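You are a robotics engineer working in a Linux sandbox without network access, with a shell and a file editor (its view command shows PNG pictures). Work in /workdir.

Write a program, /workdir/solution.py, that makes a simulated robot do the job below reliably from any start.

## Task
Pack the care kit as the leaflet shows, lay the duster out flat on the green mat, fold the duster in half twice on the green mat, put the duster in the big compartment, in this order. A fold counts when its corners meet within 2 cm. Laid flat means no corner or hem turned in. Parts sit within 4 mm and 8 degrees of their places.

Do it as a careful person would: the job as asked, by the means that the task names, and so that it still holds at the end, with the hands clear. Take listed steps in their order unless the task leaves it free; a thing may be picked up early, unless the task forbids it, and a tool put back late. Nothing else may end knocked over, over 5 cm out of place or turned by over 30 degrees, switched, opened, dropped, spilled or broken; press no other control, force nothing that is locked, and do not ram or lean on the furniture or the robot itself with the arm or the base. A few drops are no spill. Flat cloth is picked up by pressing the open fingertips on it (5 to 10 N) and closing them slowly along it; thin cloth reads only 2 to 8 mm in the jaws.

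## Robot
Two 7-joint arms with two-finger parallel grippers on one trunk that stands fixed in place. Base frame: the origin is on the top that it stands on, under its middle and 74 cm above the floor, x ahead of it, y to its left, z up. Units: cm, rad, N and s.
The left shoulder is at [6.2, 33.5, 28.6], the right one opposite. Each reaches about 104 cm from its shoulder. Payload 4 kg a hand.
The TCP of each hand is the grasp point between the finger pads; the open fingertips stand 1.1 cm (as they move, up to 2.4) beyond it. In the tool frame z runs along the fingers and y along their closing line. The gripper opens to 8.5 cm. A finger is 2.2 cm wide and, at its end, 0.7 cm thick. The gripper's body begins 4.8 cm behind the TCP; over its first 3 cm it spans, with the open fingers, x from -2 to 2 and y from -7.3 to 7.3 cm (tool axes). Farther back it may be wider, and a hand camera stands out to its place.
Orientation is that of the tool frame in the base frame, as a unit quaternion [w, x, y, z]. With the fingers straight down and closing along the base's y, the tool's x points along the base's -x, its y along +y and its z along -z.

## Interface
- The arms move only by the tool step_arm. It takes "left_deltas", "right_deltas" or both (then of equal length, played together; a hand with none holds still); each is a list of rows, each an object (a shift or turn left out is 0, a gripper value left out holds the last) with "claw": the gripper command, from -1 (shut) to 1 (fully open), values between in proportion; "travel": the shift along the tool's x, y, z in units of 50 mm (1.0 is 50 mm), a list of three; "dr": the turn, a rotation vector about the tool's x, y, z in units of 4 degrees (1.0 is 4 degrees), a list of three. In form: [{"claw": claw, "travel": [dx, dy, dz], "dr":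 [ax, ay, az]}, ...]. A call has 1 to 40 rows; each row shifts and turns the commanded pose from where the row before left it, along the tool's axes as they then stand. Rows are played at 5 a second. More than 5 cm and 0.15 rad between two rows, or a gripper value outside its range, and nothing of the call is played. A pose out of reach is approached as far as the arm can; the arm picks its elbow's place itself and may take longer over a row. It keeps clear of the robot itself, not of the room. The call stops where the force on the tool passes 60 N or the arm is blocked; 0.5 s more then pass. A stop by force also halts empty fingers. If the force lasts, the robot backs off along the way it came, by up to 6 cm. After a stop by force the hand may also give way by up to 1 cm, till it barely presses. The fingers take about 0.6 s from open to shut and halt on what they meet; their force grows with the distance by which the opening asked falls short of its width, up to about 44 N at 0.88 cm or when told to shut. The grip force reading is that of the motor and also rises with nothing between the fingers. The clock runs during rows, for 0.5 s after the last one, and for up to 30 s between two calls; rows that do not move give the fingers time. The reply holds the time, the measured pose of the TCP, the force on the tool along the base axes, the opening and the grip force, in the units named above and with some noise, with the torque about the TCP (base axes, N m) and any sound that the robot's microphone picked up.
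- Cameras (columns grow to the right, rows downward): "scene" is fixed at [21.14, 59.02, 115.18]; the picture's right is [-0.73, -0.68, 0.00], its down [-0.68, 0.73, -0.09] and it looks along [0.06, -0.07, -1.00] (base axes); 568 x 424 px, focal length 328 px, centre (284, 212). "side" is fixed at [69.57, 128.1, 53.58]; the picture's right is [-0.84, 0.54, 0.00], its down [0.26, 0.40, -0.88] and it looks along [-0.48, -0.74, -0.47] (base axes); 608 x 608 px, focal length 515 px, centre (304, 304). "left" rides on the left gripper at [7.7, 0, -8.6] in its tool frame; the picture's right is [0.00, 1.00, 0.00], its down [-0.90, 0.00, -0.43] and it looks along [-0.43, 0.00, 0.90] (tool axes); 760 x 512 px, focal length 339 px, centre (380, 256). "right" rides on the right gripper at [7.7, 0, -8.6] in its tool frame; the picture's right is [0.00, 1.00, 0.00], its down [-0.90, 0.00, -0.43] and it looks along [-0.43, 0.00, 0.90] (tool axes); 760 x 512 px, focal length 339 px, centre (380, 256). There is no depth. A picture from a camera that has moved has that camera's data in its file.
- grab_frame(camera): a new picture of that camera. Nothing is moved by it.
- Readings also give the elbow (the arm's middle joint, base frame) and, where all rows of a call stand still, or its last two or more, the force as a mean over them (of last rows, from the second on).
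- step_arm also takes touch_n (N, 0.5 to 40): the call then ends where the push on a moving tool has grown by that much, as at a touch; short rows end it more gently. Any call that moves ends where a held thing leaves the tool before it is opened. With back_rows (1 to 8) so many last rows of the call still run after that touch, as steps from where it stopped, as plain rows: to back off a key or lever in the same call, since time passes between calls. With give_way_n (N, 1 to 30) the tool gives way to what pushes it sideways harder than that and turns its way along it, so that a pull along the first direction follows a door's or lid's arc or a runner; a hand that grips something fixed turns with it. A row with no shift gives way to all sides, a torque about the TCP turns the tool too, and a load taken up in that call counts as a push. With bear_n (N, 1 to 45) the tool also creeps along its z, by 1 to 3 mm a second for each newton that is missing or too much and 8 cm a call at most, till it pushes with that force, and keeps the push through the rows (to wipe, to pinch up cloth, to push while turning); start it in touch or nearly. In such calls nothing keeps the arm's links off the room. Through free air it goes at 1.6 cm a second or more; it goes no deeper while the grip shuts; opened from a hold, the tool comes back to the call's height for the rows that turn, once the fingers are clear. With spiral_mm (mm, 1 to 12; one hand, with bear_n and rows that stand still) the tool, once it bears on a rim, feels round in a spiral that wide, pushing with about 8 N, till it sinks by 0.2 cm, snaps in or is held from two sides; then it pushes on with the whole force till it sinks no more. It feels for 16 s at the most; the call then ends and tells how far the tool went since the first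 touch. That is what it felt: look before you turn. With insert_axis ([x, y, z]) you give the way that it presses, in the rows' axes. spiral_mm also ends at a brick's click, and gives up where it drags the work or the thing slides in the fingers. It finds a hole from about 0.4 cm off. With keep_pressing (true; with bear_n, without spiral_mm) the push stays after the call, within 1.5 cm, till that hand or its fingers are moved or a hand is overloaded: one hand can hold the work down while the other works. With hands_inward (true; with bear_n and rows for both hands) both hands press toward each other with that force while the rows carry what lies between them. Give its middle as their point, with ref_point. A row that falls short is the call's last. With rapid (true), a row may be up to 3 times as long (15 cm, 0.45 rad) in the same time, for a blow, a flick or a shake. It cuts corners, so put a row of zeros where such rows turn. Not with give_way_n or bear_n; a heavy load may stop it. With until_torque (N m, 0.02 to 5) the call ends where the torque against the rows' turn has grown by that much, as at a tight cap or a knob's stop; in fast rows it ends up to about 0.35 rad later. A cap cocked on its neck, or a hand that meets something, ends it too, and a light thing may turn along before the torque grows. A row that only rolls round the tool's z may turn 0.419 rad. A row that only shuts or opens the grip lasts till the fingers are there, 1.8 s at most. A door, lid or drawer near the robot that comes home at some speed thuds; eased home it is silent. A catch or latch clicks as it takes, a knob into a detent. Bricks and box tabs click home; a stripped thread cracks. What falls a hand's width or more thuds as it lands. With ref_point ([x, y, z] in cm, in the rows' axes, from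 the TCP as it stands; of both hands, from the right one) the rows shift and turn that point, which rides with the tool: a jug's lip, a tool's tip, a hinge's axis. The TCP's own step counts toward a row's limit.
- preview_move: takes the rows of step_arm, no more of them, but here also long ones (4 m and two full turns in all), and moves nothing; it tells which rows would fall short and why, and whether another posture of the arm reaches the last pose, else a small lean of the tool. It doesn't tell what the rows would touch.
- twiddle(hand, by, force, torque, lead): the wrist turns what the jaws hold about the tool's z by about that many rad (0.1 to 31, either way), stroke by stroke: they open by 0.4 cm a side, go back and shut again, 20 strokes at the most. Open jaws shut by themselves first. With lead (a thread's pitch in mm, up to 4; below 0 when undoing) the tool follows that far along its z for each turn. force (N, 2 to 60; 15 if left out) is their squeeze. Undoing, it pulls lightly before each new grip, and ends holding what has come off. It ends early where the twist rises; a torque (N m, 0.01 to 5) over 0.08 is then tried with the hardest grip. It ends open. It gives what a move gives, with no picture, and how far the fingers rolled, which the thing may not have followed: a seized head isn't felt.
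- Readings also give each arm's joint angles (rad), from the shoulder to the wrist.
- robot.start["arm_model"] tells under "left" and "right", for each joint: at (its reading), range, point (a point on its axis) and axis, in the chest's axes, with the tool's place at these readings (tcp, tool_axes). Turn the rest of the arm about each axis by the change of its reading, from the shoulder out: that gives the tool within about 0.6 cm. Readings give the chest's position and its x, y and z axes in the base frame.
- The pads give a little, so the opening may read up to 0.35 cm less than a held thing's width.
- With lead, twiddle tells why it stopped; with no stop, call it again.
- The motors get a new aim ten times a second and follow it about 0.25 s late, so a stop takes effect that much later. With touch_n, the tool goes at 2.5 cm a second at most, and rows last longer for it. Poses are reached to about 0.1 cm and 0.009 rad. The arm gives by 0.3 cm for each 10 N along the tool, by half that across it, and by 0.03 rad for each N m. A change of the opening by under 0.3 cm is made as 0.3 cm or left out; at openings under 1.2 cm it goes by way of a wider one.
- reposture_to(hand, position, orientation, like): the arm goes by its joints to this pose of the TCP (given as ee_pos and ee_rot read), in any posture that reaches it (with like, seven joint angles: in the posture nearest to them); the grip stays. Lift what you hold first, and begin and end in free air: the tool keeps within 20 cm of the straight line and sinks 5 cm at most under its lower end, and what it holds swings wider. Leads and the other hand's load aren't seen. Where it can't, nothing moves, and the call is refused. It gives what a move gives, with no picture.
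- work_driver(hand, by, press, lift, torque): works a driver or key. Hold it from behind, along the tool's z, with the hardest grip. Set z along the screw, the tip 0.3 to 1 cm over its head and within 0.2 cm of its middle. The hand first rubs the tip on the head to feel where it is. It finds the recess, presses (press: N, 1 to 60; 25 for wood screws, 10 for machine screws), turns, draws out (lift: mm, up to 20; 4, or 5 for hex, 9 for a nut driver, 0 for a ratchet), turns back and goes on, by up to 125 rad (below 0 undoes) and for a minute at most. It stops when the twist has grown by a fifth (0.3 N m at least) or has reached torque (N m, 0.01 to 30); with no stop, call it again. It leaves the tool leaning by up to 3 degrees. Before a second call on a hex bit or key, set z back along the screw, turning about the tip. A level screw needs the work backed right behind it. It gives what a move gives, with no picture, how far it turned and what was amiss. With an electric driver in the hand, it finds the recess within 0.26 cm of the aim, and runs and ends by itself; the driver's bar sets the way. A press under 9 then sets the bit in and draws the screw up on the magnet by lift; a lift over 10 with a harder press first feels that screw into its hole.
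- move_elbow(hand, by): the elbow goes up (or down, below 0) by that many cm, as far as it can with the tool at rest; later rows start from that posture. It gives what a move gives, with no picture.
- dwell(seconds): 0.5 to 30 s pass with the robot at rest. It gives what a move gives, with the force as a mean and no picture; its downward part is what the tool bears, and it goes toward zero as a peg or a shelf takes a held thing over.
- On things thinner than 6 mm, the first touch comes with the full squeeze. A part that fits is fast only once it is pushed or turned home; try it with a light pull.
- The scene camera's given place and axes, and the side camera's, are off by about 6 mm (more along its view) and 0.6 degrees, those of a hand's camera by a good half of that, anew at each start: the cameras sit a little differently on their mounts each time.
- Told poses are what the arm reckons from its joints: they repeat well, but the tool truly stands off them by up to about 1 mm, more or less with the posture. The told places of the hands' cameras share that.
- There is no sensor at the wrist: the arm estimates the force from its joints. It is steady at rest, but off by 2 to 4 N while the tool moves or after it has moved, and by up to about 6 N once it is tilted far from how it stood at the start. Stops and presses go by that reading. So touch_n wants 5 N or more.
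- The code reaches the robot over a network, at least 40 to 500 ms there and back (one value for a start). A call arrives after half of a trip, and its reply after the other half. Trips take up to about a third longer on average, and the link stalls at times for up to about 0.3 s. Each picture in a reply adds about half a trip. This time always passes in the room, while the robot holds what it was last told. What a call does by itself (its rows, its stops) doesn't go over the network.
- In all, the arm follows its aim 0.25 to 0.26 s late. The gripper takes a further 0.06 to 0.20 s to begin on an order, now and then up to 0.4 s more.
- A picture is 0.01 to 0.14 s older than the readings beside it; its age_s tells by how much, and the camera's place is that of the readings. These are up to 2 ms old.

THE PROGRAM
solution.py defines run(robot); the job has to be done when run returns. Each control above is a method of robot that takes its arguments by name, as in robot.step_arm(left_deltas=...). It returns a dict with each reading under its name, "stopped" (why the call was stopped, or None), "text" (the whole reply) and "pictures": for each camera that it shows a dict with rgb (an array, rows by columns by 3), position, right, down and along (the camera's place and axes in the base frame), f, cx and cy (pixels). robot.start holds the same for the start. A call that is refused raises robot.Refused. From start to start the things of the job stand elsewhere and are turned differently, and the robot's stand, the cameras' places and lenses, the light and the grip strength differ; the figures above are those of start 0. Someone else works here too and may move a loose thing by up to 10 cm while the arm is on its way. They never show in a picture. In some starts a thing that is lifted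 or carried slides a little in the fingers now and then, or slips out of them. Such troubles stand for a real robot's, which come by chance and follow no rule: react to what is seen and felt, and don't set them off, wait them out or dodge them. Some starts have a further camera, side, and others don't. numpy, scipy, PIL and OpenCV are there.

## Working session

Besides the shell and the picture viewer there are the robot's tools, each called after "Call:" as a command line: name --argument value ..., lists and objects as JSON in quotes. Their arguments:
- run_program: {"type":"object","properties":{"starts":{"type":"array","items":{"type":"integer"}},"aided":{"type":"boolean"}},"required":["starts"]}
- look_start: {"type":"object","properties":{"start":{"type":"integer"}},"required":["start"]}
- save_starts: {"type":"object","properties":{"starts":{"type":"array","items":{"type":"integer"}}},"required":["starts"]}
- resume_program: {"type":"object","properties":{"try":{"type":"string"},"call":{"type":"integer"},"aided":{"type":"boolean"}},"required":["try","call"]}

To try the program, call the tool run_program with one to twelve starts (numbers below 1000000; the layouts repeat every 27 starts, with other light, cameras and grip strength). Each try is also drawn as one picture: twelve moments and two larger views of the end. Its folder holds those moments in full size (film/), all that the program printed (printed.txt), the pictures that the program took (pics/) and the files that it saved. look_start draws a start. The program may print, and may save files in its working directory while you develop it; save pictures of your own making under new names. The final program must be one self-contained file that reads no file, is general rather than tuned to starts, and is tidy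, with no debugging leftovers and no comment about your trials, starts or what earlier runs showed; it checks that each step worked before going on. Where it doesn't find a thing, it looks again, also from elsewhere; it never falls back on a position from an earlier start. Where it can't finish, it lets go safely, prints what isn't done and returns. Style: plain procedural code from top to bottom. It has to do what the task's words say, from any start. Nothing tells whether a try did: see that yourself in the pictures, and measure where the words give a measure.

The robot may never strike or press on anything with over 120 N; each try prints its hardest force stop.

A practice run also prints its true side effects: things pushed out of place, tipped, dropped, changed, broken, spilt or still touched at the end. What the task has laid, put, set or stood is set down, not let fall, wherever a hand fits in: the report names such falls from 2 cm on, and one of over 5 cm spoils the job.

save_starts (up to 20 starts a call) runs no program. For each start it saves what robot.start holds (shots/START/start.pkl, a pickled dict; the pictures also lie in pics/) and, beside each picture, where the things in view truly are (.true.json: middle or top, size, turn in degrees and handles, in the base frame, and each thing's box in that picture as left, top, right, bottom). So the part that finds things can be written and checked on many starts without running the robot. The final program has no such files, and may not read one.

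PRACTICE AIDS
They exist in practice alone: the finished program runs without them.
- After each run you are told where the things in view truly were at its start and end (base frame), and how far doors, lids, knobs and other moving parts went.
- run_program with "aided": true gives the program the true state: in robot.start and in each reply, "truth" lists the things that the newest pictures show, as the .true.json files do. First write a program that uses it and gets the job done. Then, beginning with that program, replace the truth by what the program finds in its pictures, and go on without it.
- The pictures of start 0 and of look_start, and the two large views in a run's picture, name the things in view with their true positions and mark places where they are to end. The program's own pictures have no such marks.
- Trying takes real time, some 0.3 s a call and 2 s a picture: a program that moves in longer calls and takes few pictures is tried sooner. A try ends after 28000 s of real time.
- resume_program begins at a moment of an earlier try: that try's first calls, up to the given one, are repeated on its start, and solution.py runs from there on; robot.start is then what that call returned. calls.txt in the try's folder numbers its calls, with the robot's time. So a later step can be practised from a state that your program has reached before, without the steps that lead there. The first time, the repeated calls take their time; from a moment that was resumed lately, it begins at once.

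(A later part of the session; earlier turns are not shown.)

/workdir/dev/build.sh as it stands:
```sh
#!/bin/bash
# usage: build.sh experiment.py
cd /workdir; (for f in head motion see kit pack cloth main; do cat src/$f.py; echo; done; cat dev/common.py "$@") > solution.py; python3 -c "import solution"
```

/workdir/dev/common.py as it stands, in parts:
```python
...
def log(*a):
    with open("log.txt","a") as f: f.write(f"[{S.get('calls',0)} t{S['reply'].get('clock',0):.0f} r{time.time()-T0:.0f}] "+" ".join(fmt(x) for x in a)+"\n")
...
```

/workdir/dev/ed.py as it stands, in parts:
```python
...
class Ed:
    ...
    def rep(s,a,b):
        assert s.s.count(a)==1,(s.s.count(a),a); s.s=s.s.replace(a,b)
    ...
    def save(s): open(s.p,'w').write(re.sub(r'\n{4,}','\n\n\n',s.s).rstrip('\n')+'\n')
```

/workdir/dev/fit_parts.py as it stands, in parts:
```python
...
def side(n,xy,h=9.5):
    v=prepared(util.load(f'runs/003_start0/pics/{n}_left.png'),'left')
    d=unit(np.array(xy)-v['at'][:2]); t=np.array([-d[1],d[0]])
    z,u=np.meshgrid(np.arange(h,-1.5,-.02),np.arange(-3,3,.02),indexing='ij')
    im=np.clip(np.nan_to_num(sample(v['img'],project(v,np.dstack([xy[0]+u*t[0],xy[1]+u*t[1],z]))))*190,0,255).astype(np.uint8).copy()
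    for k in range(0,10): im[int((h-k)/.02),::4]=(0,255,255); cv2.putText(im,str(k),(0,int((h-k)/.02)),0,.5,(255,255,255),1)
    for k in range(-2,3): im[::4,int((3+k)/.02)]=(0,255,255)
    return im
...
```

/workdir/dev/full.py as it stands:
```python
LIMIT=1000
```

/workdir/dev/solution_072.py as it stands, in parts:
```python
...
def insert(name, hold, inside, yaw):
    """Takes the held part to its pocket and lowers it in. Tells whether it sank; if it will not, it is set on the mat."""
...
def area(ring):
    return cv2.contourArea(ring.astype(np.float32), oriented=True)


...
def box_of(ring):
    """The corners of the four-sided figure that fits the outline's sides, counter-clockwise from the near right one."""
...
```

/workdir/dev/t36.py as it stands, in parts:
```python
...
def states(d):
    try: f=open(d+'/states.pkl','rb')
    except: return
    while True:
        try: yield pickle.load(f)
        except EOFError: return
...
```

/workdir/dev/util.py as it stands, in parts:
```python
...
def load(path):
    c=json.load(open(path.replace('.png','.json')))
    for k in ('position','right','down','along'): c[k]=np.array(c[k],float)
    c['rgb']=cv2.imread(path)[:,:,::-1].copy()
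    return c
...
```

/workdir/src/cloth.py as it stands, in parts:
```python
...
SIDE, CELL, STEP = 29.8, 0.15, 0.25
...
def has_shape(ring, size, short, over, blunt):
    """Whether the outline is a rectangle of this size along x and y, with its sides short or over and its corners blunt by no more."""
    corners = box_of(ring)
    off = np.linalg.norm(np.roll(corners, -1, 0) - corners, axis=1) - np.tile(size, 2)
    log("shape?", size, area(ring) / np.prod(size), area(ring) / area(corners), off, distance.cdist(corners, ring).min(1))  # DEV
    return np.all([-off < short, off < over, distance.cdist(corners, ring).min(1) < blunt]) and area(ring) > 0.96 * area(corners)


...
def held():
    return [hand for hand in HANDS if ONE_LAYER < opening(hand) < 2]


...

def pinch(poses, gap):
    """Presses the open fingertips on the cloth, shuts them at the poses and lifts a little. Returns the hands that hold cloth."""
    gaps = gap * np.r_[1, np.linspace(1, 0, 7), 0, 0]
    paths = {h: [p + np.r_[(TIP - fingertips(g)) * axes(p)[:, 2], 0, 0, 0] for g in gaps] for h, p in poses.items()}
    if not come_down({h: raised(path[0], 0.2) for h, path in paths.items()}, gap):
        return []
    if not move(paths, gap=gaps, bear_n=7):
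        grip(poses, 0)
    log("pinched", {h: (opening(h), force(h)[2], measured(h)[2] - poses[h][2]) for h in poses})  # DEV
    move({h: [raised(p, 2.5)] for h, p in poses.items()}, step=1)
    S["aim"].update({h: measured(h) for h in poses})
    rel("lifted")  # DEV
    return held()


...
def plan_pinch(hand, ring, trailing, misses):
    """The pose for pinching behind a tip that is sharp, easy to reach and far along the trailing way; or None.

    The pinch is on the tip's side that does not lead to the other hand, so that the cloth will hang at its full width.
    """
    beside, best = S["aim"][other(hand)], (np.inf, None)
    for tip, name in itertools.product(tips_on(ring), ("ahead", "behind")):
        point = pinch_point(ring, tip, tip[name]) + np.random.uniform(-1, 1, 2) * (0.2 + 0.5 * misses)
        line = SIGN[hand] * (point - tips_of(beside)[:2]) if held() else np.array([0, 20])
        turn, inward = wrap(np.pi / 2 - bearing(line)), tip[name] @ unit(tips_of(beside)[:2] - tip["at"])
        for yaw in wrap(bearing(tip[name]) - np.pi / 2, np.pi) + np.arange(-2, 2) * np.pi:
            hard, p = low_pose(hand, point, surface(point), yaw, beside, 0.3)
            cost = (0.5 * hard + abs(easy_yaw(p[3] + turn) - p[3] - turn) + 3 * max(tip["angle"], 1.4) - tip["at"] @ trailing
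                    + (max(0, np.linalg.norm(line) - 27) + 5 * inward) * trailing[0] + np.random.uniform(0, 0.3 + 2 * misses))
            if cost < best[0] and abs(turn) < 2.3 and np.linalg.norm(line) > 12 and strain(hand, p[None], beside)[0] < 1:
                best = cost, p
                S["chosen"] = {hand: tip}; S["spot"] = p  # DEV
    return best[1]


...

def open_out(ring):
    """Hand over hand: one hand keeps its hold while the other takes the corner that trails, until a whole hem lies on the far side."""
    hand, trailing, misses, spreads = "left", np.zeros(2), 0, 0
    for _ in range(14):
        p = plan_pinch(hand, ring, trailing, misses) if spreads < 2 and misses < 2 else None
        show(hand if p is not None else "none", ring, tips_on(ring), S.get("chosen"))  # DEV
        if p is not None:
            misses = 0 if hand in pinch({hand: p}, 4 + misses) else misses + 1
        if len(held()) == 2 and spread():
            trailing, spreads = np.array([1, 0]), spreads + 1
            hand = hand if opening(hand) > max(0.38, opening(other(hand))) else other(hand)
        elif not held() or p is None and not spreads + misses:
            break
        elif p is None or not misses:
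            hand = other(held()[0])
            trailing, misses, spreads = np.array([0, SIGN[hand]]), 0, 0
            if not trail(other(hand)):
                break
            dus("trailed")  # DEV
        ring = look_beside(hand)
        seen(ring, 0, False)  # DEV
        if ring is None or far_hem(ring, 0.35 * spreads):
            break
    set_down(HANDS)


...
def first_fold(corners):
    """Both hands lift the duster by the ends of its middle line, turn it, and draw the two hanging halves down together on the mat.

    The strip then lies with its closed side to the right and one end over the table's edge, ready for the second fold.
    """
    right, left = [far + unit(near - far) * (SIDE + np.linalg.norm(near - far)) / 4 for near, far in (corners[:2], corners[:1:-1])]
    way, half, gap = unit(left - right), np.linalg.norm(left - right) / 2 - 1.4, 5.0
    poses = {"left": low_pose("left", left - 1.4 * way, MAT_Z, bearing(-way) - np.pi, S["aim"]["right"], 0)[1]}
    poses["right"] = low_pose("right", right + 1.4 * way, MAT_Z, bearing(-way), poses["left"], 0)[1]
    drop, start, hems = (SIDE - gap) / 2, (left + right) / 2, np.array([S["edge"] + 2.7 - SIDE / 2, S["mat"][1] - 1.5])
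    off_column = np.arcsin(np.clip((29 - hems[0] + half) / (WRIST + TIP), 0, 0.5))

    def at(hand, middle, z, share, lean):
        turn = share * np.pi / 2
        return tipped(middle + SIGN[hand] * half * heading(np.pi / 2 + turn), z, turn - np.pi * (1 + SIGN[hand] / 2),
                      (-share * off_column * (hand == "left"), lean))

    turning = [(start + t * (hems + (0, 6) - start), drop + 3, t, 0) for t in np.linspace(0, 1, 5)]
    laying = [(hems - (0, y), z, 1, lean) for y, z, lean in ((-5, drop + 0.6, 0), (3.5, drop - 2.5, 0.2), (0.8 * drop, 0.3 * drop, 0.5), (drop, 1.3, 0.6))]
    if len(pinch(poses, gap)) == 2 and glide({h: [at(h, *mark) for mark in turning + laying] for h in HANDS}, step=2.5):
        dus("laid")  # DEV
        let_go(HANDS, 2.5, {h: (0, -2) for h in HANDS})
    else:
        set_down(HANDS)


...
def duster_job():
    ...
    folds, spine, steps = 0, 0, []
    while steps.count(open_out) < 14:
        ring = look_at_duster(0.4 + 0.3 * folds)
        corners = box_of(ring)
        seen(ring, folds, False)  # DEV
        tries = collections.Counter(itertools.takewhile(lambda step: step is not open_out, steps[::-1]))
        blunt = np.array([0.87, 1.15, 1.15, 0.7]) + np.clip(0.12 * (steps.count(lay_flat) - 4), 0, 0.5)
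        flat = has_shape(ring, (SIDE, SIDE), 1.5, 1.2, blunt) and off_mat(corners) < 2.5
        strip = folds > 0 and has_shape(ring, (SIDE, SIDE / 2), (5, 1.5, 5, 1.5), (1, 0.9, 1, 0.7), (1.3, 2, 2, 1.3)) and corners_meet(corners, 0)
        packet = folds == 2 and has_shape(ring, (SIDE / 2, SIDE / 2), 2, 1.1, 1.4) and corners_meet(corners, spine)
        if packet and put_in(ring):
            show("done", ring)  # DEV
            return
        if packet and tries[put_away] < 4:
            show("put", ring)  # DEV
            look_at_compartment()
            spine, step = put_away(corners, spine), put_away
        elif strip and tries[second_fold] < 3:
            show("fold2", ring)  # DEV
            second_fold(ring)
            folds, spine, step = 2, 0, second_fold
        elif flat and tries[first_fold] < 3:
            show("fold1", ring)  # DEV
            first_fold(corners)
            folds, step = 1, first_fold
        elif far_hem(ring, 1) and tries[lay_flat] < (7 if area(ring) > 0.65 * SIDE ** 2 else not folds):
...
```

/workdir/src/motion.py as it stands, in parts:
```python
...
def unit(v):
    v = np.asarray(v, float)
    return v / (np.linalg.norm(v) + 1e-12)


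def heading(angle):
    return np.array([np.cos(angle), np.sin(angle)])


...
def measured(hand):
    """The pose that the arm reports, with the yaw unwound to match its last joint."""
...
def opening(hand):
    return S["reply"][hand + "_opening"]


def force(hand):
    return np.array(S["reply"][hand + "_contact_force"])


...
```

Call:
resume_program --try "065_start109" --call 132 --aided true

```text
start 109: the program ran to its end; ended at 394 s after 8 calls; force stops 0; side effects: orange duster is still touched; picture: runs/079_start109/film.png
truly, at the start (base frame, cm): string wax stick middle [11.3, 97.1, 3.2], turned -39.0 degrees; cleaner bottle middle [-5.5, 83.9, 4.3], turned -74.0 degrees; lemon oil bottle middle [32.3, 96.5, 3.8], turned -24.0 degrees; pick tin middle [5.5, 87.5, 1.5], turned -25.0 degrees; steel slide middle [12.1, 92.8, 2.8], turned -87.0 degrees; fret eraser middle [20.6, 97.4, 1.4], turned 137.0 degrees; string winder middle [20.3, 88.8, 1.1], turned -173.0 degrees; duster middle [20.9, 14.8, 2.3], its own corners [[12.5, 11.1, 0.6], [16.4, 16.3, 0.1], [24.0, 23.3, 0.1], [21.7, 5.9, 0.1]], 21% lying open; green mat top [17.7, 43.0, 0.2], turned 90.0 degrees; big compartment top [25.2, 72.5, 0.6], turned 90.0 degrees; folded teal t-shirt middle [20.0, -12.5, 3.1], turned 91.0 degrees; folded teal t-shirt middle [19.7, -12.9, 1.0], turned 89.0 degrees; care case middle [18.7, 72.5, 1.3], turned 90.0 degrees
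truly, at the end (base frame, cm): string wax stick middle [11.3, 97.1, 3.2], turned -39.0 degrees; cleaner bottle middle [-5.5, 83.9, 4.3], turned -74.0 degrees; lemon oil bottle middle [32.3, 96.5, 3.8], turned -24.0 degrees; pick tin middle [5.5, 87.5, 1.5], turned -25.0 degrees; steel slide middle [12.1, 92.8, 2.8], turned -87.0 degrees; fret eraser middle [20.6, 97.4, 1.4], turned 137.0 degrees; string winder middle [20.3, 88.8, 1.1], turned -173.0 degrees; duster middle [25.5, 40.9, 0.5], its own corners [[38.1, 56.1, 0.1], [12.2, 55.0, 0.3], [12.9, 25.6, 0.3], [39.0, 26.7, 0.1]], 90% lying open; green mat top [17.7, 43.0, 0.2], turned 90.0 degrees; big compartment top [25.2, 72.5, 0.6], turned 90.0 degrees; care case middle [18.7, 72.5, 1.3], turned 90.0 degrees; leaflet middle [-12.1, 58.0, 13.3], turned 88.0 degrees; folded teal t-shirt middle [20.0, -12.5, 3.1], turned 91.0 degrees; folded teal t-shirt middle [19.7, -12.9, 1.0], turned 89.0 degrees
```

```bash
cd /workdir; for r in 076 077 078 079; do grep -E "VARIANT|\] D |HOLD" runs/${r}_start109/log.txt | cut -c1-260; done; python3 - <<'E'
import cv2,numpy as np,glob
rows=[np.hstack([cv2.resize(cv2.imread(f"runs/{r}_start109/s_{c}.png")[:400],(456,240)) for c in ("left","right")]) for r in ("076","077","078","079")]
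cv2.imwrite("/tmp/a.png",np.vstack([np.hstack(rows[:2]),np.hstack(rows[2:])]))
E
```

```text
[0 t367 r2] VARIANT {kind: steps, gap: 5, n: 7}
[6 t384 r27] D 1 {left: [5.04 [-0.70 -0.70 9.50] -0.09], right: [4.99 [-0.80 -1.90 7.20] -0.12]} [[0.00 0.00 0.00] [0.00 0.00 0.00] [0.00 0.00 0.00] [0.00 0.00 0.00]] 0.90
[7 t386 r33] D 2 {left: [4.11 [-0.80 0.00 7.30] 0.05], right: [3.85 [-0.10 1.40 7.10] 0.10]} [[-0.40 0.20 0.00] [0.40 0.20 0.00] [0.30 0.00 0.00] [-0.60 -0.10 0.00]] 1.30
[8 t388 r40] D 3 {left: [3.04 [-0.30 -0.90 8.70] 0.15], right: [3.04 [0.10 1.10 6.40] 0.15]} [[-1.00 0.30 0.00] [1.00 0.30 0.00] [0.70 0.10 0.00] [-0.90 0.00 0.00]] 1.60
[9 t389 r46] D 4 {left: [2.24 [-0.90 -0.70 7.70] 0.20], right: [2.09 [-0.90 0.00 7.40] 0.22]} [[-1.80 0.40 0.00] [1.40 0.30 0.00] [1.10 0.10 0.00] [-1.50 0.10 0.00]] 1.80
[10 t391 r54] D 5 {left: [1.32 [-1.10 -0.50 7.00] 0.26], right: [1.43 [-0.70 0.40 6.50] 0.24]} [[-2.00 0.40 0.00] [1.90 0.40 0.00] [1.50 0.20 0.00] [-1.70 0.20 0.00]] 2.00
[11 t393 r64] D 6 {left: [0.73 [-1.30 -0.80 6.50] 0.26], right: [0.53 [-0.30 0.10 5.50] 0.24]} [[-2.30 0.60 0.00] [2.30 0.50 0.00] [1.50 0.30 0.00] [-1.70 0.20 0.00]] 2.10
[12 t394 r74] D 7 {left: [0.24 [-2.80 0.70 7.60] 0.32], right: [0.24 [0.70 -1.50 7.60] 0.21]} [[-3.60 1.10 0.20] [3.60 0.70 0.00] [1.40 0.50 0.00] [-1.70 1.00 0.00]] 2.40
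[13 t395 r81] D 8 {left: [0.24 [-2.80 0.70 7.60] 0.32], right: [0.24 [0.50 -1.50 7.50] 0.21]} [[-3.60 1.10 0.20] [3.60 0.70 0.00] [1.40 0.50 0.00] [-1.70 1.00 0.00]] 2.40
[13 t395 r81] HOLD pinched {left: [0.24 [11.14 11.75]], right: [0.24 [13.04 13.16]]}
[0 t367 r1] VARIANT {kind: one, gap: 5, n: 7, rows: 15}
[6 t394 r62] D all {left: [0.24 [0.00 -0.10 5.80] 0.23], right: [0.24 [1.60 -0.40 7.20] 0.22]} [[-3.90 1.30 0.20] [2.00 0.50 0.00] [1.40 0.20 0.00] [-1.70 1.10 0.00]] 2.00
[6 t394 r62] HOLD pinched {left: [0.24 [11.36 12.82]], right: [0.24 [13.09 13.15]]}
[0 t367 r1] VARIANT {kind: one, gap: 3.50, n: 7, rows: 7}
[6 t390 r42] D all {left: [0.20 [-0.20 1.40 8.10] 0.24], right: [0.24 [-0.60 -1.30 7.40] 0.22]} [[-1.50 0.30 0.00] [1.60 0.50 0.00] [1.30 0.20 0.00] [-1.50 0.10 0.00]] 1.80
[6 t390 r42] HOLD pinched {left: [0.20 [13.25 13.46]], right: [0.24 [13.15 13.43]]}
[0 t367 r1] VARIANT {kind: one, gap: 5, n: 4.50, rows: 7}
[6 t393 r56] D all {left: [0.24 [-0.10 -0.30 5.90] 0.21], right: [0.24 [1.00 0.70 3.20] 0.21]} [[-1.90 0.30 0.00] [1.80 0.30 0.00] [1.50 0.10 0.00] [-1.60 0.10 0.00]] 1.80
[6 t393 r56] HOLD pinched {left: [0.24 [13.00 13.12]], right: [0.24 [12.99 13.29]]}
```

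View /tmp/a.png

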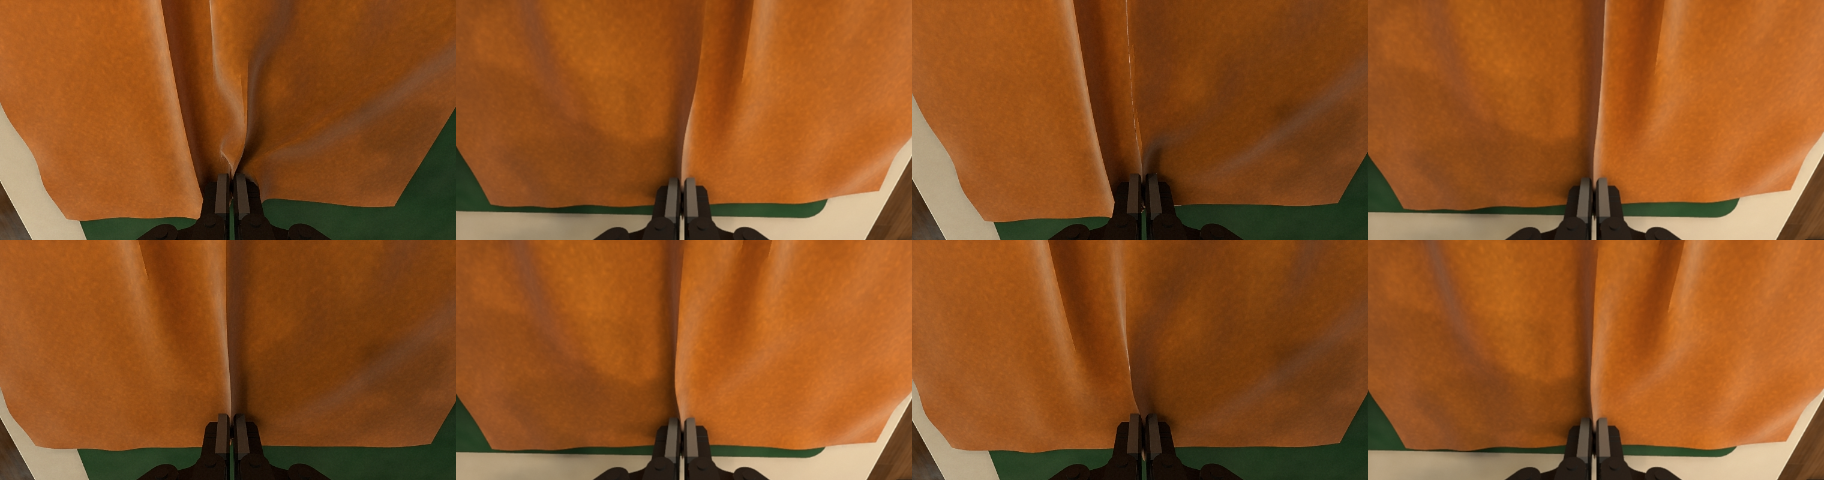

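```bash
cd /workdir && cat dev/ed.py; cat > dev/t40.py <<'E'
import sys,glob,pickle; sys.path.insert(0,'/workdir')
import importlib.util
spec=importlib.util.spec_from_file_location("sol","/workdir/dev/solution_072.py"); m=importlib.util.module_from_spec(spec); spec.loader.exec_module(m)
import numpy as np,cv2
from scipy.spatial import distance
np.set_printoptions(suppress=True,linewidth=220,precision=1)
for r in sys.argv[1:]:
  for d in sorted(glob.glob(f'/workdir/runs/{r}_*')):
    st=[]
    try:
        with open(d+"/states.pkl","rb") as f:
            while 1: st.append(pickle.load(f))
    except (EOFError,FileNotFoundError): pass
    for a,s in zip(st,st[1:]):
        if a["name"] in("fold1","fold2","put") and s["ring"] is not None and s["truth"]:
            ring=s["ring"]; c=m.box_of(ring); t=np.array(s["truth"]["own_corners"])
            sd=np.array([cv2.pointPolygonTest(np.float32(c),tuple(p),True) for p in ring])
            D=np.sort(distance.pdist(t[:,:2])); size=np.linalg.norm(np.roll(c,-1,0)-c,axis=1)
            e=D[1] if size.max()>22 else D[-1]
            print(d.split('/')[-1],s["n"],a["name"],'>',s["name"],"err %.1f"%e,"out %.2f in %.2f"%(-sd.min(),sd.max()),size,distance.cdist(c,ring).min(1),"ar %.2f"%(m.area(ring)/m.area(c)))
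E
python3 dev/t40.py 065 069 070 071 072
```

```text
import re
class Ed:
    def __init__(s,p): s.p='/workdir/'+p; s.s=open(s.p).read()
    def rep(s,a,b):
        assert s.s.count(a)==1,(s.s.count(a),a); s.s=s.s.replace(a,b)
    def fn(s,name,new):
        m=re.search(r'^def '+name+r'\(.*?(?=^def |^# -----|\Z)',s.s,re.S|re.M); assert m,name
        s.s=s.s[:m.start()]+(new.strip('\n')+'\n\n\n' if new.strip() else '')+s.s[m.end():]
    def save(s): open(s.p,'w').write(re.sub(r'\n{4,}','\n\n\n',s.s).rstrip('\n')+'\n')
065_start108 17 fold1 > fold2 err 0.7 out 0.45 in 0.60 [28.9 14.5 29.  14.7] [0.1 0.1 0.8 0.7] ar 1.00
065_start108 18 fold2 > put err 0.4 out 0.37 in 0.28 [14.6 15.3 14.7 14.3] [0.1 0.4 0.5 0.2] ar 1.00
065_start108 19 put > left err 2.0 out 2.24 in 2.86 [14.9  7.8 14.3 12.6] [0.4 0.1 0.3 0.3] ar 1.04
065_start109 11 fold1 > fold2 err 1.9 out 0.39 in 0.69 [29.5 14.2 29.6 14.2] [0.4 0.1 0.9 0.5] ar 1.00
065_start109 12 fold2 > put err 1.4 out 0.30 in 0.25 [14.9 14.9 14.7 14.2] [0.3 0.5 0.4 0.3] ar 1.00
065_start109 13 put > left err 4.0 out 1.18 in 0.71 [14.1 14.5 15.1 12.2] [0.7 1.1 0.8 0.8] ar 0.99
065_start115 14 fold1 > fold2 err 5.1 out 1.05 in 1.27 [29.  13.8 30.  14.8] [0.1 0.5 1.6 1.9] ar 0.99
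065_start115 15 fold2 > put err 5.5 out 0.49 in 1.23 [13.7 14.4 14.7 15.8] [0.8 0.6 0.3 1.6] ar 0.98
065_start115 16 put > left err 5.9 out 3.53 in 1.45 [15.5 14.6 12.3  8.5] [0.1 0.4 0.4 0.2] ar 1.08
065_start121 25 fold1 > end err 0.7 out 0.24 in 0.58 [28.  14.5 29.1 15. ] [0.4 0.6 0.7 0.8] ar 0.99
065_start128 11 fold1 > left err 0.4 out 0.86 in 0.66 [27.3 14.9 26.4 14.3] [0.  0.7 0.6 0.5] ar 0.99
069_start136 6 fold1 > fold2 err 1.1 out 0.33 in 0.56 [24.8 14.5 25.9 14.6] [0.1 0.2 0.4 0.8] ar 1.00
069_start136 7 fold2 > put err 2.6 out 0.25 in 0.34 [14.4 15.1 14.4 14.8] [0.5 0.4 0.5 0.5] ar 0.99
069_start136 8 put > left err 4.2 out 1.27 in 3.31 [13.9 14.7 13.5 13.1] [0.2 0.8 0.4 0.4] ar 1.03
069_start136 18 fold1 > left err 2.7 out 0.40 in 0.42 [24.9 14.1 26.  13.2] [0.2 0.3 0.5 0.3] ar 1.00
069_start136 24 fold1 > left err 2.5 out 0.53 in 0.41 [24.7 14.7 25.3 14.6] [0.1 0.1 0.3 0.6] ar 1.00
069_start143 15 fold1 > fold2 err 0.5 out 0.79 in 0.81 [28.2 14.8 29.  14.7] [0.1 0.3 1.1 0.9] ar 0.99
069_start143 16 fold2 > put err 1.3 out 0.32 in 0.21 [14.7 15.1 14.  14.3] [0.1 0.3 0.2 0.4] ar 1.00
069_start143 17 put > left err 1.8 out 3.47 in 1.54 [15.3 16.2 14.8 10.7] [1.  0.2 1.9 0.2] ar 1.08
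069_start143 23 fold1 > fold2 err 3.4 out 0.81 in 0.72 [28.5 14.7 29.3 14.3] [0.1 1.1 0.6 0.6] ar 1.00
069_start143 24 fold2 > put err 15.6 out 0.16 in 0.38 [14.7 14.9 14.9 15.2] [0.5 0.5 0.6 0.4] ar 0.99
069_start143 25 put > left err 15.6 out 1.00 in 1.29 [16.4 14.3 13.5 15. ] [0.9 1.2 0.1 0.5] ar 0.99
069_start147 24 fold1 > fold2 err 2.4 out 0.65 in 0.57 [25.3 14.6 26.7 14.4] [0.3 0.7 0.2 0.3] ar 0.99
069_start147 25 fold2 > put err 3.0 out 0.18 in 0.40 [14.4 15.3 13.7 14.2] [0.6 0.3 0.3 0.1] ar 1.00
069_start147 26 put > left err 4.0 out 2.69 in 1.12 [13.  14.1 15.3 12.7] [0.5 1.3 0.1 1. ] ar 1.05
069_start155 6 fold1 > fold2 err 0.3 out 0.35 in 0.91 [28.8 14.1 28.9 14.8] [0.5 0.4 1.4 0.4] ar 0.99
069_start155 7 fold2 > put err 1.3 out 0.26 in 0.34 [14.5 15.1 14.4 14.8] [0.2 0.1 0.5 0.1] ar 1.00
069_start155 8 put > done err 0.9 out 0.23 in 0.66 [15.3 14.2 14.3 14.4] [0.4 0.9 0.1 0.5] ar 0.99
070_start136 4 fold1 > fold2 err 1.1 out 0.56 in 0.82 [29.3 14.8 28.6 14.3] [0.4 1.3 0.7 0.6] ar 0.99
070_start136 5 fold2 > put err 1.7 out 0.26 in 0.32 [15.3 15.  14.6 14.5] [0.5 0.4 0.2 0.4] ar 1.00
070_start136 6 put > done err 0.4 out 0.31 in 0.24 [15.  14.4 14.6 14.3] [0.4 0.4 0.2 0.3] ar 1.00
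071_start163 11 fold1 > fold2 err 2.3 out 0.45 in 0.58 [29.1 14.6 29.  14.5] [0.3 0.1 0.9 0.8] ar 0.99
071_start163 12 fold2 > put err 3.1 out 0.30 in 0.47 [14.9 14.9 15.1 14.2] [0.3 0.3 0.2 0.7] ar 1.00
071_start163 13 put > done err 0.5 out 0.19 in 0.21 [14.9 14.6 14.5 14.9] [0.2 0.3 0.1 0.3] ar 1.00
071_start164 7 fold1 > fold2 err 2.1 out 0.47 in 0.88 [27.8 14.7 28.3 14.1] [0.1 1.2 1.  0.5] ar 0.99
071_start164 8 fold2 > put err 1.9 out 0.79 in 0.86 [14.9 14.3 14.1 15.3] [0.6 0.2 0.4 0.6] ar 1.00
071_start164 9 put > done err 2.2 out 0.22 in 0.47 [15.1 14.7 14.3 14.5] [0.1 0.7 0.1 0.3] ar 1.00
071_start173 19 fold1 > end err 1.3 out 0.46 in 0.99 [28.4 14.7 29.5 14.2] [0.1 0.7 1.3 0.5] ar 0.99
071_start178 22 fold1 > end err 0.8 out 0.66 in 0.74 [28.3 14.9 29.1 14.2] [0.3 0.9 1.  0.3] ar 1.00
071_start181 8 fold1 > fold2 err 1.1 out 0.71 in 0.72 [28.1 14.4 28.2 14.4] [0.1 1.1 0.7 0.8] ar 1.00
071_start181 9 fold2 > fold2 err 1.1 out 0.60 in 0.74 [27.5 14.1 28.2 13.8] [0.3 1.  0.8 0.8] ar 0.99
071_start181 10 fold2 > left err 0.7 out 0.70 in 0.36 [14.6 15.  13.4 13.8] [0.1 0.6 0.3 0.5] ar 1.01
071_start185 20 fold1 > end err 3.8 out 0.84 in 0.77 [28.7 15.1 29.3 14.4] [0.2 0.2 1.  0.6] ar 1.01
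072_start190 6 fold1 > left err 1.6 out 0.21 in 1.01 [28.8 14.6 29.2 14.5] [0.1 1.1 0.8 1.4] ar 0.99
072_start190 11 fold1 > left err 2.4 out 0.27 in 1.27 [29.4 13.4 29.2 15.3] [1.1 0.1 0.5 1.4] ar 0.99
072_start196 17 fold1 > fold2 err 6.4 out 1.31 in 1.00 [30.7 14.3 28.6 14.5] [1.3 0.2 0.5 0.2] ar 1.01
072_start196 18 fold2 > fold2 err 6.3 out 1.15 in 0.86 [30.5 14.3 28.6 14.5] [1.3 0.1 0.4 0.3] ar 1.00
072_start196 19 fold2 > end err 6.2 out 1.07 in 0.96 [30.4 14.3 28.5 14.7] [1.1 0.1 0.5 0.5] ar 1.00
```

```bash
cd /workdir && cp src/cloth.py dev/cloth_v8.py && python3 - <<'E'
import sys; sys.path.insert(0,'dev')
from ed import Ed
e=Ed('src/cloth.py')
e.rep('''    return np.all([-off < short, off < over, distance.cdist(corners, ring).min(1) < blunt]) and area(ring) > 0.96 * area(corners)''',
'''    bulge = -min(cv2.pointPolygonTest(np.float32(corners), tuple(point), True) for point in ring)
    return np.all([-off < short, off < over, distance.cdist(corners, ring).min(1) < blunt]) and bulge < 1 and area(ring) > 0.96 * area(corners)''')
e.rep("way, half, gap = unit(left - right), np.linalg.norm(left - right) / 2 - 1.4, 5.0","way, half = unit(left - right), np.linalg.norm(left - right) / 2 - 1.4")
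e.rep("drop, start, hems = (SIDE - gap) / 2, (left + right) / 2,","drop, start, hems = SIDE / 2 - 2.5, (left + right) / 2,")
e.rep("if len(pinch(poses, gap)) == 2 and glide","if len(pinch(poses, 3.5)) == 2 and glide")
e.rep("(1.3, 2, 2, 1.3)","(1.3, 2, 2, 1.6)")
e.rep("+ 5 * inward) * trailing[0] + np","+ 5 * inward) * trailing[0] * len(held()) + np")
e.rep('''def open_out(ring):
    """Hand over hand: one hand keeps its hold while the other takes the corner that trails, until a whole hem lies on the far side."""
    hand, trailing, misses, spreads = "left", np.zeros(2), 0, 0''','''def open_out(ring, trailing):
    """Hand over hand: one hand keeps its hold while the other takes the corner that trails, until a whole hem lies on the far side."""
    hand, misses, spreads = "left", 0, 0''')
e.rep("            open_out(ring)\n","            open_out(ring, heading(spine + 0.75 * np.pi) if folds == 2 else np.array([0, folds]))\n")
e.rep("tries[second_fold] < 3","tries[second_fold] < 2")
e.rep("def pinch(poses, gap):","def pinch(poses, gap, press=7):")
e.rep("gap=gaps, bear_n=7)","gap=gaps, bear_n=press)")
e.rep('''log("pinched", {h: (opening(h), force(h)[2], measured(h)[2] - poses[h][2]) for h in poses})''','''log("pinched", {h: (opening(h), force(h)[2], measured(h)[2] - poses[h][2]) for h in poses}, "GAP", gap, press)''')
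e.rep("misses = 0 if hand in pinch({hand: p}, 4 + misses) else misses + 1","gap, press = ((4, 7), (3.2, 5.5))[np.random.randint(2) * (not misses)]\n            misses = 0 if hand in pinch({hand: p}, gap + misses, press) else misses + 1")
e.save()
E
echo "LIMIT=1300" > dev/full.py; dev/build.sh dev/full.py; sed -n 296,312p src/cloth.py; cat src/pack.py | sed -n 1,400p
```

```text
    return glide({hand: [upright_at((29, now[1]), max(now[2], 24), now[3])] + path}, step=3.5)


def spread():
    """Lets the duster hang taut between the hands and draws it over the table's front edge toward the robot. Tells whether both held on."""
    line, middle = span_now(), np.mean([tips_of(S["aim"][h])[:2] for h in HANDS], axis=0)
    span, turn, edge = np.linalg.norm(line), wrap(np.pi / 2 - bearing(line)), S["edge"]
    hang, yaws = np.array([edge - 9, S["mat"][1] - 13]), {h: (S["aim"][h][3], easy_yaw(S["aim"][h][3] + turn)) for h in HANDS}
    if not glide({h: [upright_at(middle + t * (hang - middle) + SIGN[h] * span / 2 * heading(bearing(line) + t * turn), z, np.interp(t, (0, 1), yaws[h]))
                      for t, z in ((0, 12), (0.25, 22), (0.5, 28), (0.75, 31), (1, 32))] for h in HANDS}):
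        return False
    span = stretch(37)
    dus("hanging")  # DEV
    right = np.array([max(14, edge - 29.5), min(S["mat"][1] + 1 - span, 21)])
    ends, way = {"right": right, "left": right + (0, span)}, ((edge - 9, 32), (edge + 2, 32), (edge + 1, 20), (edge - 9, 9), (22, 3))
    last = {"left": raised(S["aim"]["left"], 99)}
    for hand in ("right", "left"):
# ---------------------------------------------------------------- packing
CLEAR_Z, MAT_Z, MAT_HALF = 10.5, 0.2, 17.9


def fly(goal, hand="left", **options):
    """Takes the hand to the pose over everything on the table."""
    now = S["aim"][hand]
    return glide({hand: [raised(now, max(0, CLEAR_Z + 2.5 - now[2])), goal]}, step=4.9, **options)


def view_from(xy, z, yaw):
    fly(pose(xy, z, yaw))
    return picture()


def find_case():
    """Finds the case and, from its pockets seen from three sides, the error of the left camera's mount."""
    for shift, yaw in (((10, 31), 0), ((28, 38), -np.pi / 2), ((5, 52), -np.pi / 2), ((30, 15), -np.pi)):
        views = [view_from(S["shoulder"]["left"][:2] + shift, 28, yaw)]
        case = search_case(views[0])
        if case is not None:
            middle = case[:2, 3]
            views += [view_from(middle + (-8, 15), 25, -np.pi / 2), view_from(middle + (6, 10), 21, -np.pi)]
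            case, error, share = fit_case(views, case, calibrate=True)
            log("CASE", case[:2, 3], bearing(case[:, 0]) * 57.3, error[:3], error[3:] * 57.3, share, S["match"])  # DEV
            if share > 0.5:
                S["mount"]["left"], S["case"] = error, case
                return [mounted(view, error) for view in views]
    raise Unfinished("the case was not found")


def case_in(views):
    """Corrects the case's place by the views. Tells whether it is still about where it was."""
    case, _, share = fit_case(views, S["case"])
    log("case", share, (case - S["case"])[:2, 3])  # DEV
    if share > 0.2:
        S["case"] = case
    return share > 0.2


def note_parts(views, fallen=None):
    """Notes where the unpacked parts are. The slide comes last, as the dark ends of the others look like its bore."""
    for name in sorted(PARTS, key=lambda name: name == "steel slide"):
        place = None if name in S["packed"] else search_part(name, views, name == fallen)
        if place is not None:
            S["parts"][name] = place
            log("found", name, S["share"], off_truth(name, place))  # DEV


def look_for(name, spots):
    """Looks at these spots, then all around the case, each time from three sides, until the part is seen. By the leaflet it stays high."""
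    S["parts"].pop(name, None)
    for spot in spots + [S["case"][:2, 3] + shift for shift in ((-5, 18), (0, 0), (14, 16), (-22, 14), (2, -22), (-20, 0))] * 2:
        height = 30 if spot[0] < S["case"][0, 3] - 15 else 23
        note_parts([view_from(spot - 7 * heading(yaw), height, yaw) for yaw in (-0.8, -2.3, -3.7)], name)
        if name in S["parts"]:
            return
    raise Unfinished(f"the {name} was not found")


def obstacles(but):
    """Points on the case's walls and on the other parts."""
    walls = np.vstack([border((0, 0), CASE_SIZE - 0.4, RIM_Z, 160), np.linspace((DIVIDER_X, -10, RIM_Z), (DIVIDER_X, 10, RIM_Z), 30)])
    points = [carried(S["case"], walls)]
    for name, place in S["parts"].items():
        if name != but:
            points += [carried(place, border(middle, size, z)) for _, middle, size, *heights in PARTS[name]["solids"] for z in heights]
    return np.vstack(points)


def room_for(p, gap, points):
    """The least distance between the points and the gripper that comes down to this pose."""
    x, y, z = np.abs(carried(np.linalg.inv(tool_place(p)), points) - [0, 0, 50]).T
    height = z - 50 + fingertips(gap)
    across = x - np.interp(height, [3, 4, 9, 10], [1.1, 2, 2, 4.3])
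    along = y - np.interp(height, [0, 3, 5.5, 8], [gap / 2 + 0.8, gap / 2 + 1.5, gap / 2 + 3.6, gap / 8 + 6.2])
    return np.max([across, along, -height], axis=0).min()


def tips_at(point, yaw, lean, gap):
    """The pose with the middle of the fingertips at the point, leaned so that both tips are equally high."""
    p = pose(point, point[2], yaw, lean * heading(yaw))
    p[:3] -= fingertips(gap) * axes(p)[:, 2]
    return p


def yaw_on(place, hold):
    """The hand's yaw for the hold on a part at this place."""
    return bearing(place[:2, :2] @ heading(hold[1] + np.pi / 2)) - np.pi / 2


def plan_grasp(name, place, goal, holds, ways):
    """The best of the holds on the part, the pose for taking it and the hand's yaw at the goal."""
    points, best = obstacles(name), (np.inf,)
    for rank, hold in enumerate(holds):
        own, width = yaw_on(place, hold), hold[2]
        tips = carried(place, hold[0])
        tips[2] = max(tips[2] - 0.6 * (not upright(place)), ground_at(tips) + 0.3)
        for lean, yaw in itertools.product((0, 0.08, -0.08, 0.16, -0.16, 0.3, -0.3), own + np.arange(-3, 2) * np.pi if ways else np.arange(-5.5, 1.2, 0.1)):
            if 8 * abs(lean) > best[0]:
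                break
            turns = yaw_on(goal, hold) - own + np.arange(-4, 5) * 2 * np.pi / ways if ways else np.array([-np.pi / 2 - yaw])
            grasp = tips_at(tips, yaw, lean, width)
            ends = [tips_at(carried(goal, hold[0]), yaw + turn, lean, width) for turn in turns]
            hard = strain("left", np.array(ends + [grasp, raised(grasp, 9)]), S["aim"]["right"])
            k = np.argmin(hard[:-2] + 0.1 * np.abs(turns))
            toward_leaflet = max(0, S["case"][0, 3] - tips[0] - 14) / 10 * (1 + np.cos(yaw - 0.6))
            cost = (hard[k] + hard[-2] + 0.3 * hard[-1] + 8 * abs(lean) + 0.1 * abs(turns[k]) + toward_leaflet + 0.5 * rank
                    + 5 * max(0, 1.0 - room_for(grasp, width + 1.2, points)))
            if cost < best[0]:
                best = cost, hold, grasp, ends[k][3]
    log("grasp", name, best, room_for(best[2], best[1][2] + 1.2, points))  # DEV
    return best[1:]


def seize(name, hold):
    """Shuts the fingers on the part. Returns its place in the tool's frame, or None if they hold nothing of its width."""
    grip(["left"], hold[2] - 0.8)
    log("gripped", name, opening("left"), S["reply"]["left_gripper_force"], force("left"))  # DEV
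    inside = np.linalg.inv(tool_place(measured("left"))) @ S["parts"][name]
    inside[1, 3] -= carried(inside, hold[0])[1]
    return inside if abs(opening("left") - hold[2] + 0.05) < 0.4 else None


def take(name, goal, holds, ways):
    """Grips the part after a close look. Returns the hold, its place in the tool's frame and the yaw for the goal, or None."""
    hold, grasp, _ = plan_grasp(name, S["parts"][name], goal, holds, ways)
    fly(raised(grasp, CLEAR_Z + 2.3 - grasp[2]), gap=8.5)
    view = picture()
    place = fit_part(name, S["parts"][name], [view], [0.5, 0.5, 0, 0, 0, 0.1 * bool(ways)])[0]
    log("close look", name, likeness(name, place, [view]), off_truth(name, place))  # DEV
    if likeness(name, place, [view]) < 0.3:
        S["missed"].append(middle_of(name, S["parts"][name]))
        return None
    S["parts"][name], S["missed"] = place, []
    hold, grasp, yaw = plan_grasp(name, place, goal, holds, ways)
    if not (move({"left": [raised(grasp, CLEAR_Z + 2.3 - grasp[2])]}, gap=hold[2] + 1.2) and move({"left": [grasp]}, touch_n=9)):
        return None
    inside = seize(name, hold)
    return None if inside is None else (hold, inside, yaw)


def pose_for(place, inside, yaw):
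    """The hand's pose, at about this yaw, that has the held part at the place."""
    tool = place @ np.linalg.inv(inside)
    return pose_of(tool[:3, 3], tool[:3, :3], yaw)


def carry(name, inside, goal):
    """Carries the held part, no higher than needed, to over the goal pose. Tells whether it got there."""
    now, points = S["aim"]["left"], obstacles(name)
    near = distance.cdist(points[:, :2], np.linspace(now[:2], goal[:2], 30)).min(1)
    height = max(RIM_Z, np.max(points[:, 2] - np.interp(near, [5, 9, 10, 11], [0, 4, 4, 10]))) + 1.0
    return glide({"left": [raised(p, max(0, height - lowest(name, tool_place(p) @ inside))) for p in (now, goal)]}, step=3)


def holding(hold):
    return "left the tool" not in (S["reply"]["stopped"] or "") and abs(opening("left") - hold[2]) < 0.5


def set_on_mat(name, inside, goal):
    """Lowers the held part at the goal pose until it touches the mat."""
    goal = raised(goal, MAT_Z - lowest(name, tool_place(goal) @ inside))
    if carry(name, inside, goal):
        move({"left": [raised(goal, 1.2)]}, touch_n=9)
        move({"left": [raised(goal, -0.3)]}, step=0.3, touch_n=6)


def release():
    """Opens the fingers a little, draws them off along themselves and lifts the hand."""
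    grip(["left"], min(8.5, opening("left") + 0.9))
    back = S["aim"]["left"].copy()
    back[:3] -= 4 * axes(back)[:, 2]
    move({"left": [back, raised(back, max(0, CLEAR_Z + 2.5 - back[2]))]})
    grip(["left"], 8.5)


def in_hand(name, inside, view):
    """The held part's place in the tool's frame as the view shows it, also when it has slid; None if it is not seen there."""
    tool, turn = tool_place(measured("left")), 0.03 * bool(PARTS[name]["ways"])
    S["inside"] = inside  # DEV
    held, match = fit_part(name, tool @ inside, [view], [0.1, 0.1, 0, 0, 0, turn])
    slid, better = fit_part(name, tool @ inside, [view], [0.3, 0.3, 0.3, 0.1, 0.1, turn], 18)
    log("hover", name, match, better, off_truth(name, tool @ inside), off_truth(name, held), off_truth(name, slid))  # DEV
    return None if max(match, better) < 0.25 else np.linalg.inv(tool) @ (slid if better > match + 0.2 else held)


def way_in(name, hold, inside, yaw):
    """The hand's poses from over the pocket down into it. The winder goes in with its knob first."""
    part, pocket = PARTS[name], pocket_place(name)
    own = bearing((axes(pose((0, 0), 0, yaw)) @ inside[:3, :3])[:, 0])
    seat = flat_place(pocket[:2, 3], FLOOR_Z, own + (wrap(bearing(pocket[:, 0]) - own, 2 * np.pi / part["ways"]) if part["ways"] else 0))
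    way = [pose_for(seat @ place_of([shift, 0, z, 0, tilt, 0]), inside, yaw) for shift, z, tilt in part.get("entry", [(0, 1.7, 0)]) + [(0, -0.05, 0)]]
    return [raised(p, max(0, hold[3] - carried(tool_place(p), [(x, 0, fingertips(hold[2])) for x in (-1.1, 1.1)])[:, 2].min())) for p in way]


def insert(name, hold, inside, yaw):
    """Takes the held part to its pocket and lowers it in. Tells whether it sank; if it will not, it is set on the mat."""
    for _ in range(3):
        hover = raised(way_in(name, hold, inside, yaw)[-1], 2.3)
        if np.linalg.norm((hover - S["aim"]["left"])[:2]) > 1:
            carry(name, inside, hover)
        if holding(hold):
            move({"left": [hover]}, touch_n=9)
        if not holding(hold):
            return False
        view = picture()
        seen = in_hand(name, inside, view)
        if seen is None:
            break
        inside = seen
        if not case_in([view]):
            find_case()
            continue
        way = way_in(name, hold, inside, yaw)
        free = max(1, len(way) - 2)
        move({"left": way[:free]}, step=0.5)
        move({"left": way[free:]}, step=0.3, touch_n=7)
        log("down", name, measured("left")[:3] - way[-1][:3], force("left"))  # DEV
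        if way[-1][2] + 0.4 < measured("left")[2] < way[0][2] and holding(hold):
            S["reply"] = S["robot"].step_arm(left_deltas=[{}] * 3, bear_n=8, spiral_mm=4, insert_axis=(-axes(S["aim"]["left"])[2]).tolist())
            S["aim"]["left"] = measured("left")
            log("spiral", name, measured("left")[:3] - way[-1][:3], force("left"))  # DEV
        if measured("left")[2] < way[-1][2] + 0.4 or not holding(hold):
            return holding(hold)
    set_on_mat(name, inside, pose(work_spot(), 0, yaw, hover[4:]))
    return False


def work_spot():
    return S["mat"] + (8, 5)


def stand_up(name):
    """One step with a part that has fallen over: it is laid on the free mat or, once there, turned a quarter toward upright."""
    part, place = PARTS[name], S["parts"][name]
    point, angle, width, least = min(part["holds"][::-1], key=lambda hold: round(abs(place[2, :2] @ heading(hold[1] + np.pi / 2))))
    angle += np.pi * (place[:2, 2] @ heading(yaw_on(place, (point, angle))) < 0)
    hold = (point[0], point[1], 0.4 * part["height"]), angle, width, least
    tips, yaw, quarters = carried(place, hold[0]), wrap(yaw_on(place, hold)), 1 + (place[2, 2] < -0.7)

    def on_mat(quarters):
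        tipped = flat_place(work_spot(), 2, -np.pi / 2) @ place_of([0, 0, 0, 0, quarters * np.pi / 2, 0])
        return tipped @ flat_place((0, 0), 0, -angle) @ flat_place(np.negative(point), -hold[0][2], 0)

    if np.linalg.norm(tips[:2] - work_spot()) > 6 or abs(yaw + np.pi / 2) > 0.6:
        held = take(name, on_mat(quarters), [hold], 1)
        if held:
            set_on_mat(name, held[1], pose_for(on_mat(quarters), *held[1:]))
        return
    grasp = tips_at(np.r_[tips[:2], max(tips[2], MAT_Z + 1.1)], yaw, -1.05, width)
    fly(raised(grasp, CLEAR_Z), gap=width + 1.6)
    raise_elbows()
    inside = seize(name, hold) if move({"left": [grasp]}, touch_n=9) else None
    if inside is not None:
        set_on_mat(name, inside, pose_for(on_mat(quarters - 1), inside, yaw))


def sits(name):
    """Looks at the part's pocket from two sides and tells whether the part sits in it, rather than on its rim."""
    part, spot = PARTS[name], pocket_place(name)[:2, 3]
    views = [view_from(spot, CLEAR_Z + 2.5, S["aim"]["left"][3]), view_from(spot + (12, 4), CLEAR_Z + 2.5, -np.pi / 2)]
    case_in(views)
    pocket, turn = pocket_place(name), 0.03 * bool(part["ways"])
    place, share = fit_part(name, pocket, views, [0.1, 0.1, 0.2, 0.05, 0.05, turn])
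    for tilt in 0.25 * heading(np.arange(4) * np.pi / 2).T if part["ways"] else ():
        tilted, better = fit_part(name, pocket @ place_of([0, 0, 0.55, *tilt, 0]), views, [0.2, 0.2, 0.3, 0.1, 0.1, turn])
        if better > share + 0.08:
            place, share = tilted, better
    off = np.linalg.norm(middle_of(name, place) - middle_of(name, pocket))
    log("sits", name, share, likeness(name, place, views), off, np.degrees(np.arccos(min(1, place[2, 2]))), off_truth(name, pocket))  # DEV
    return likeness(name, place, views) > 0.4 and off < 0.35 and place[2, 2] > np.cos(np.radians(7))


def pack(name):
    part, spots = PARTS[name], []
    for attempt in range(9):
        if attempt or name not in S["parts"]:
            look_for(name, spots)
        place = S["parts"][name]
        if np.linalg.norm((place - pocket_place(name))[:3, 3]) < 0.6 and sits(name):
            return
        raise_elbows()
        held = take(name, pocket_place(name), part["holds"], part["ways"]) if upright(place) else stand_up(name)
        sank = held and insert(name, *held)
        spots = [S["aim"]["left"][:2]]
        release()
        if sank and sits(name):
            return
    raise Unfinished(f"the {name} is not in its pocket")


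def pack_kit():
    """Packs what is not in its pocket, in the leaflet's order, until a look over the tray shows every part in place."""
    for _ in range(3):
        for name in PARTS:
            if name not in S["packed"]:
                pack(name)
                S["parts"][name] = pocket_place(name)
                S["packed"].append(name)
        tray = carried(S["case"], (-9.5, 0, 0))[:2]
        views = [view_from(tray + shift, 24, yaw) for shift, yaw in (((0, 9), -np.pi / 2), ((12, 0), -np.pi))]
        case_in(views)
        log("tray", [(likeness(name, pocket_place(name), views), [likeness(name, pocket_place(name), [v]) for v in views]) for name in PARTS])  # DEV
        S["packed"] = [name for name in PARTS if max(likeness(name, pocket_place(name), [view]) for view in views) > 0.15]
        if len(S["packed"]) == len(PARTS):
            return
    raise Unfinished("not every part stays in its pocket")
```

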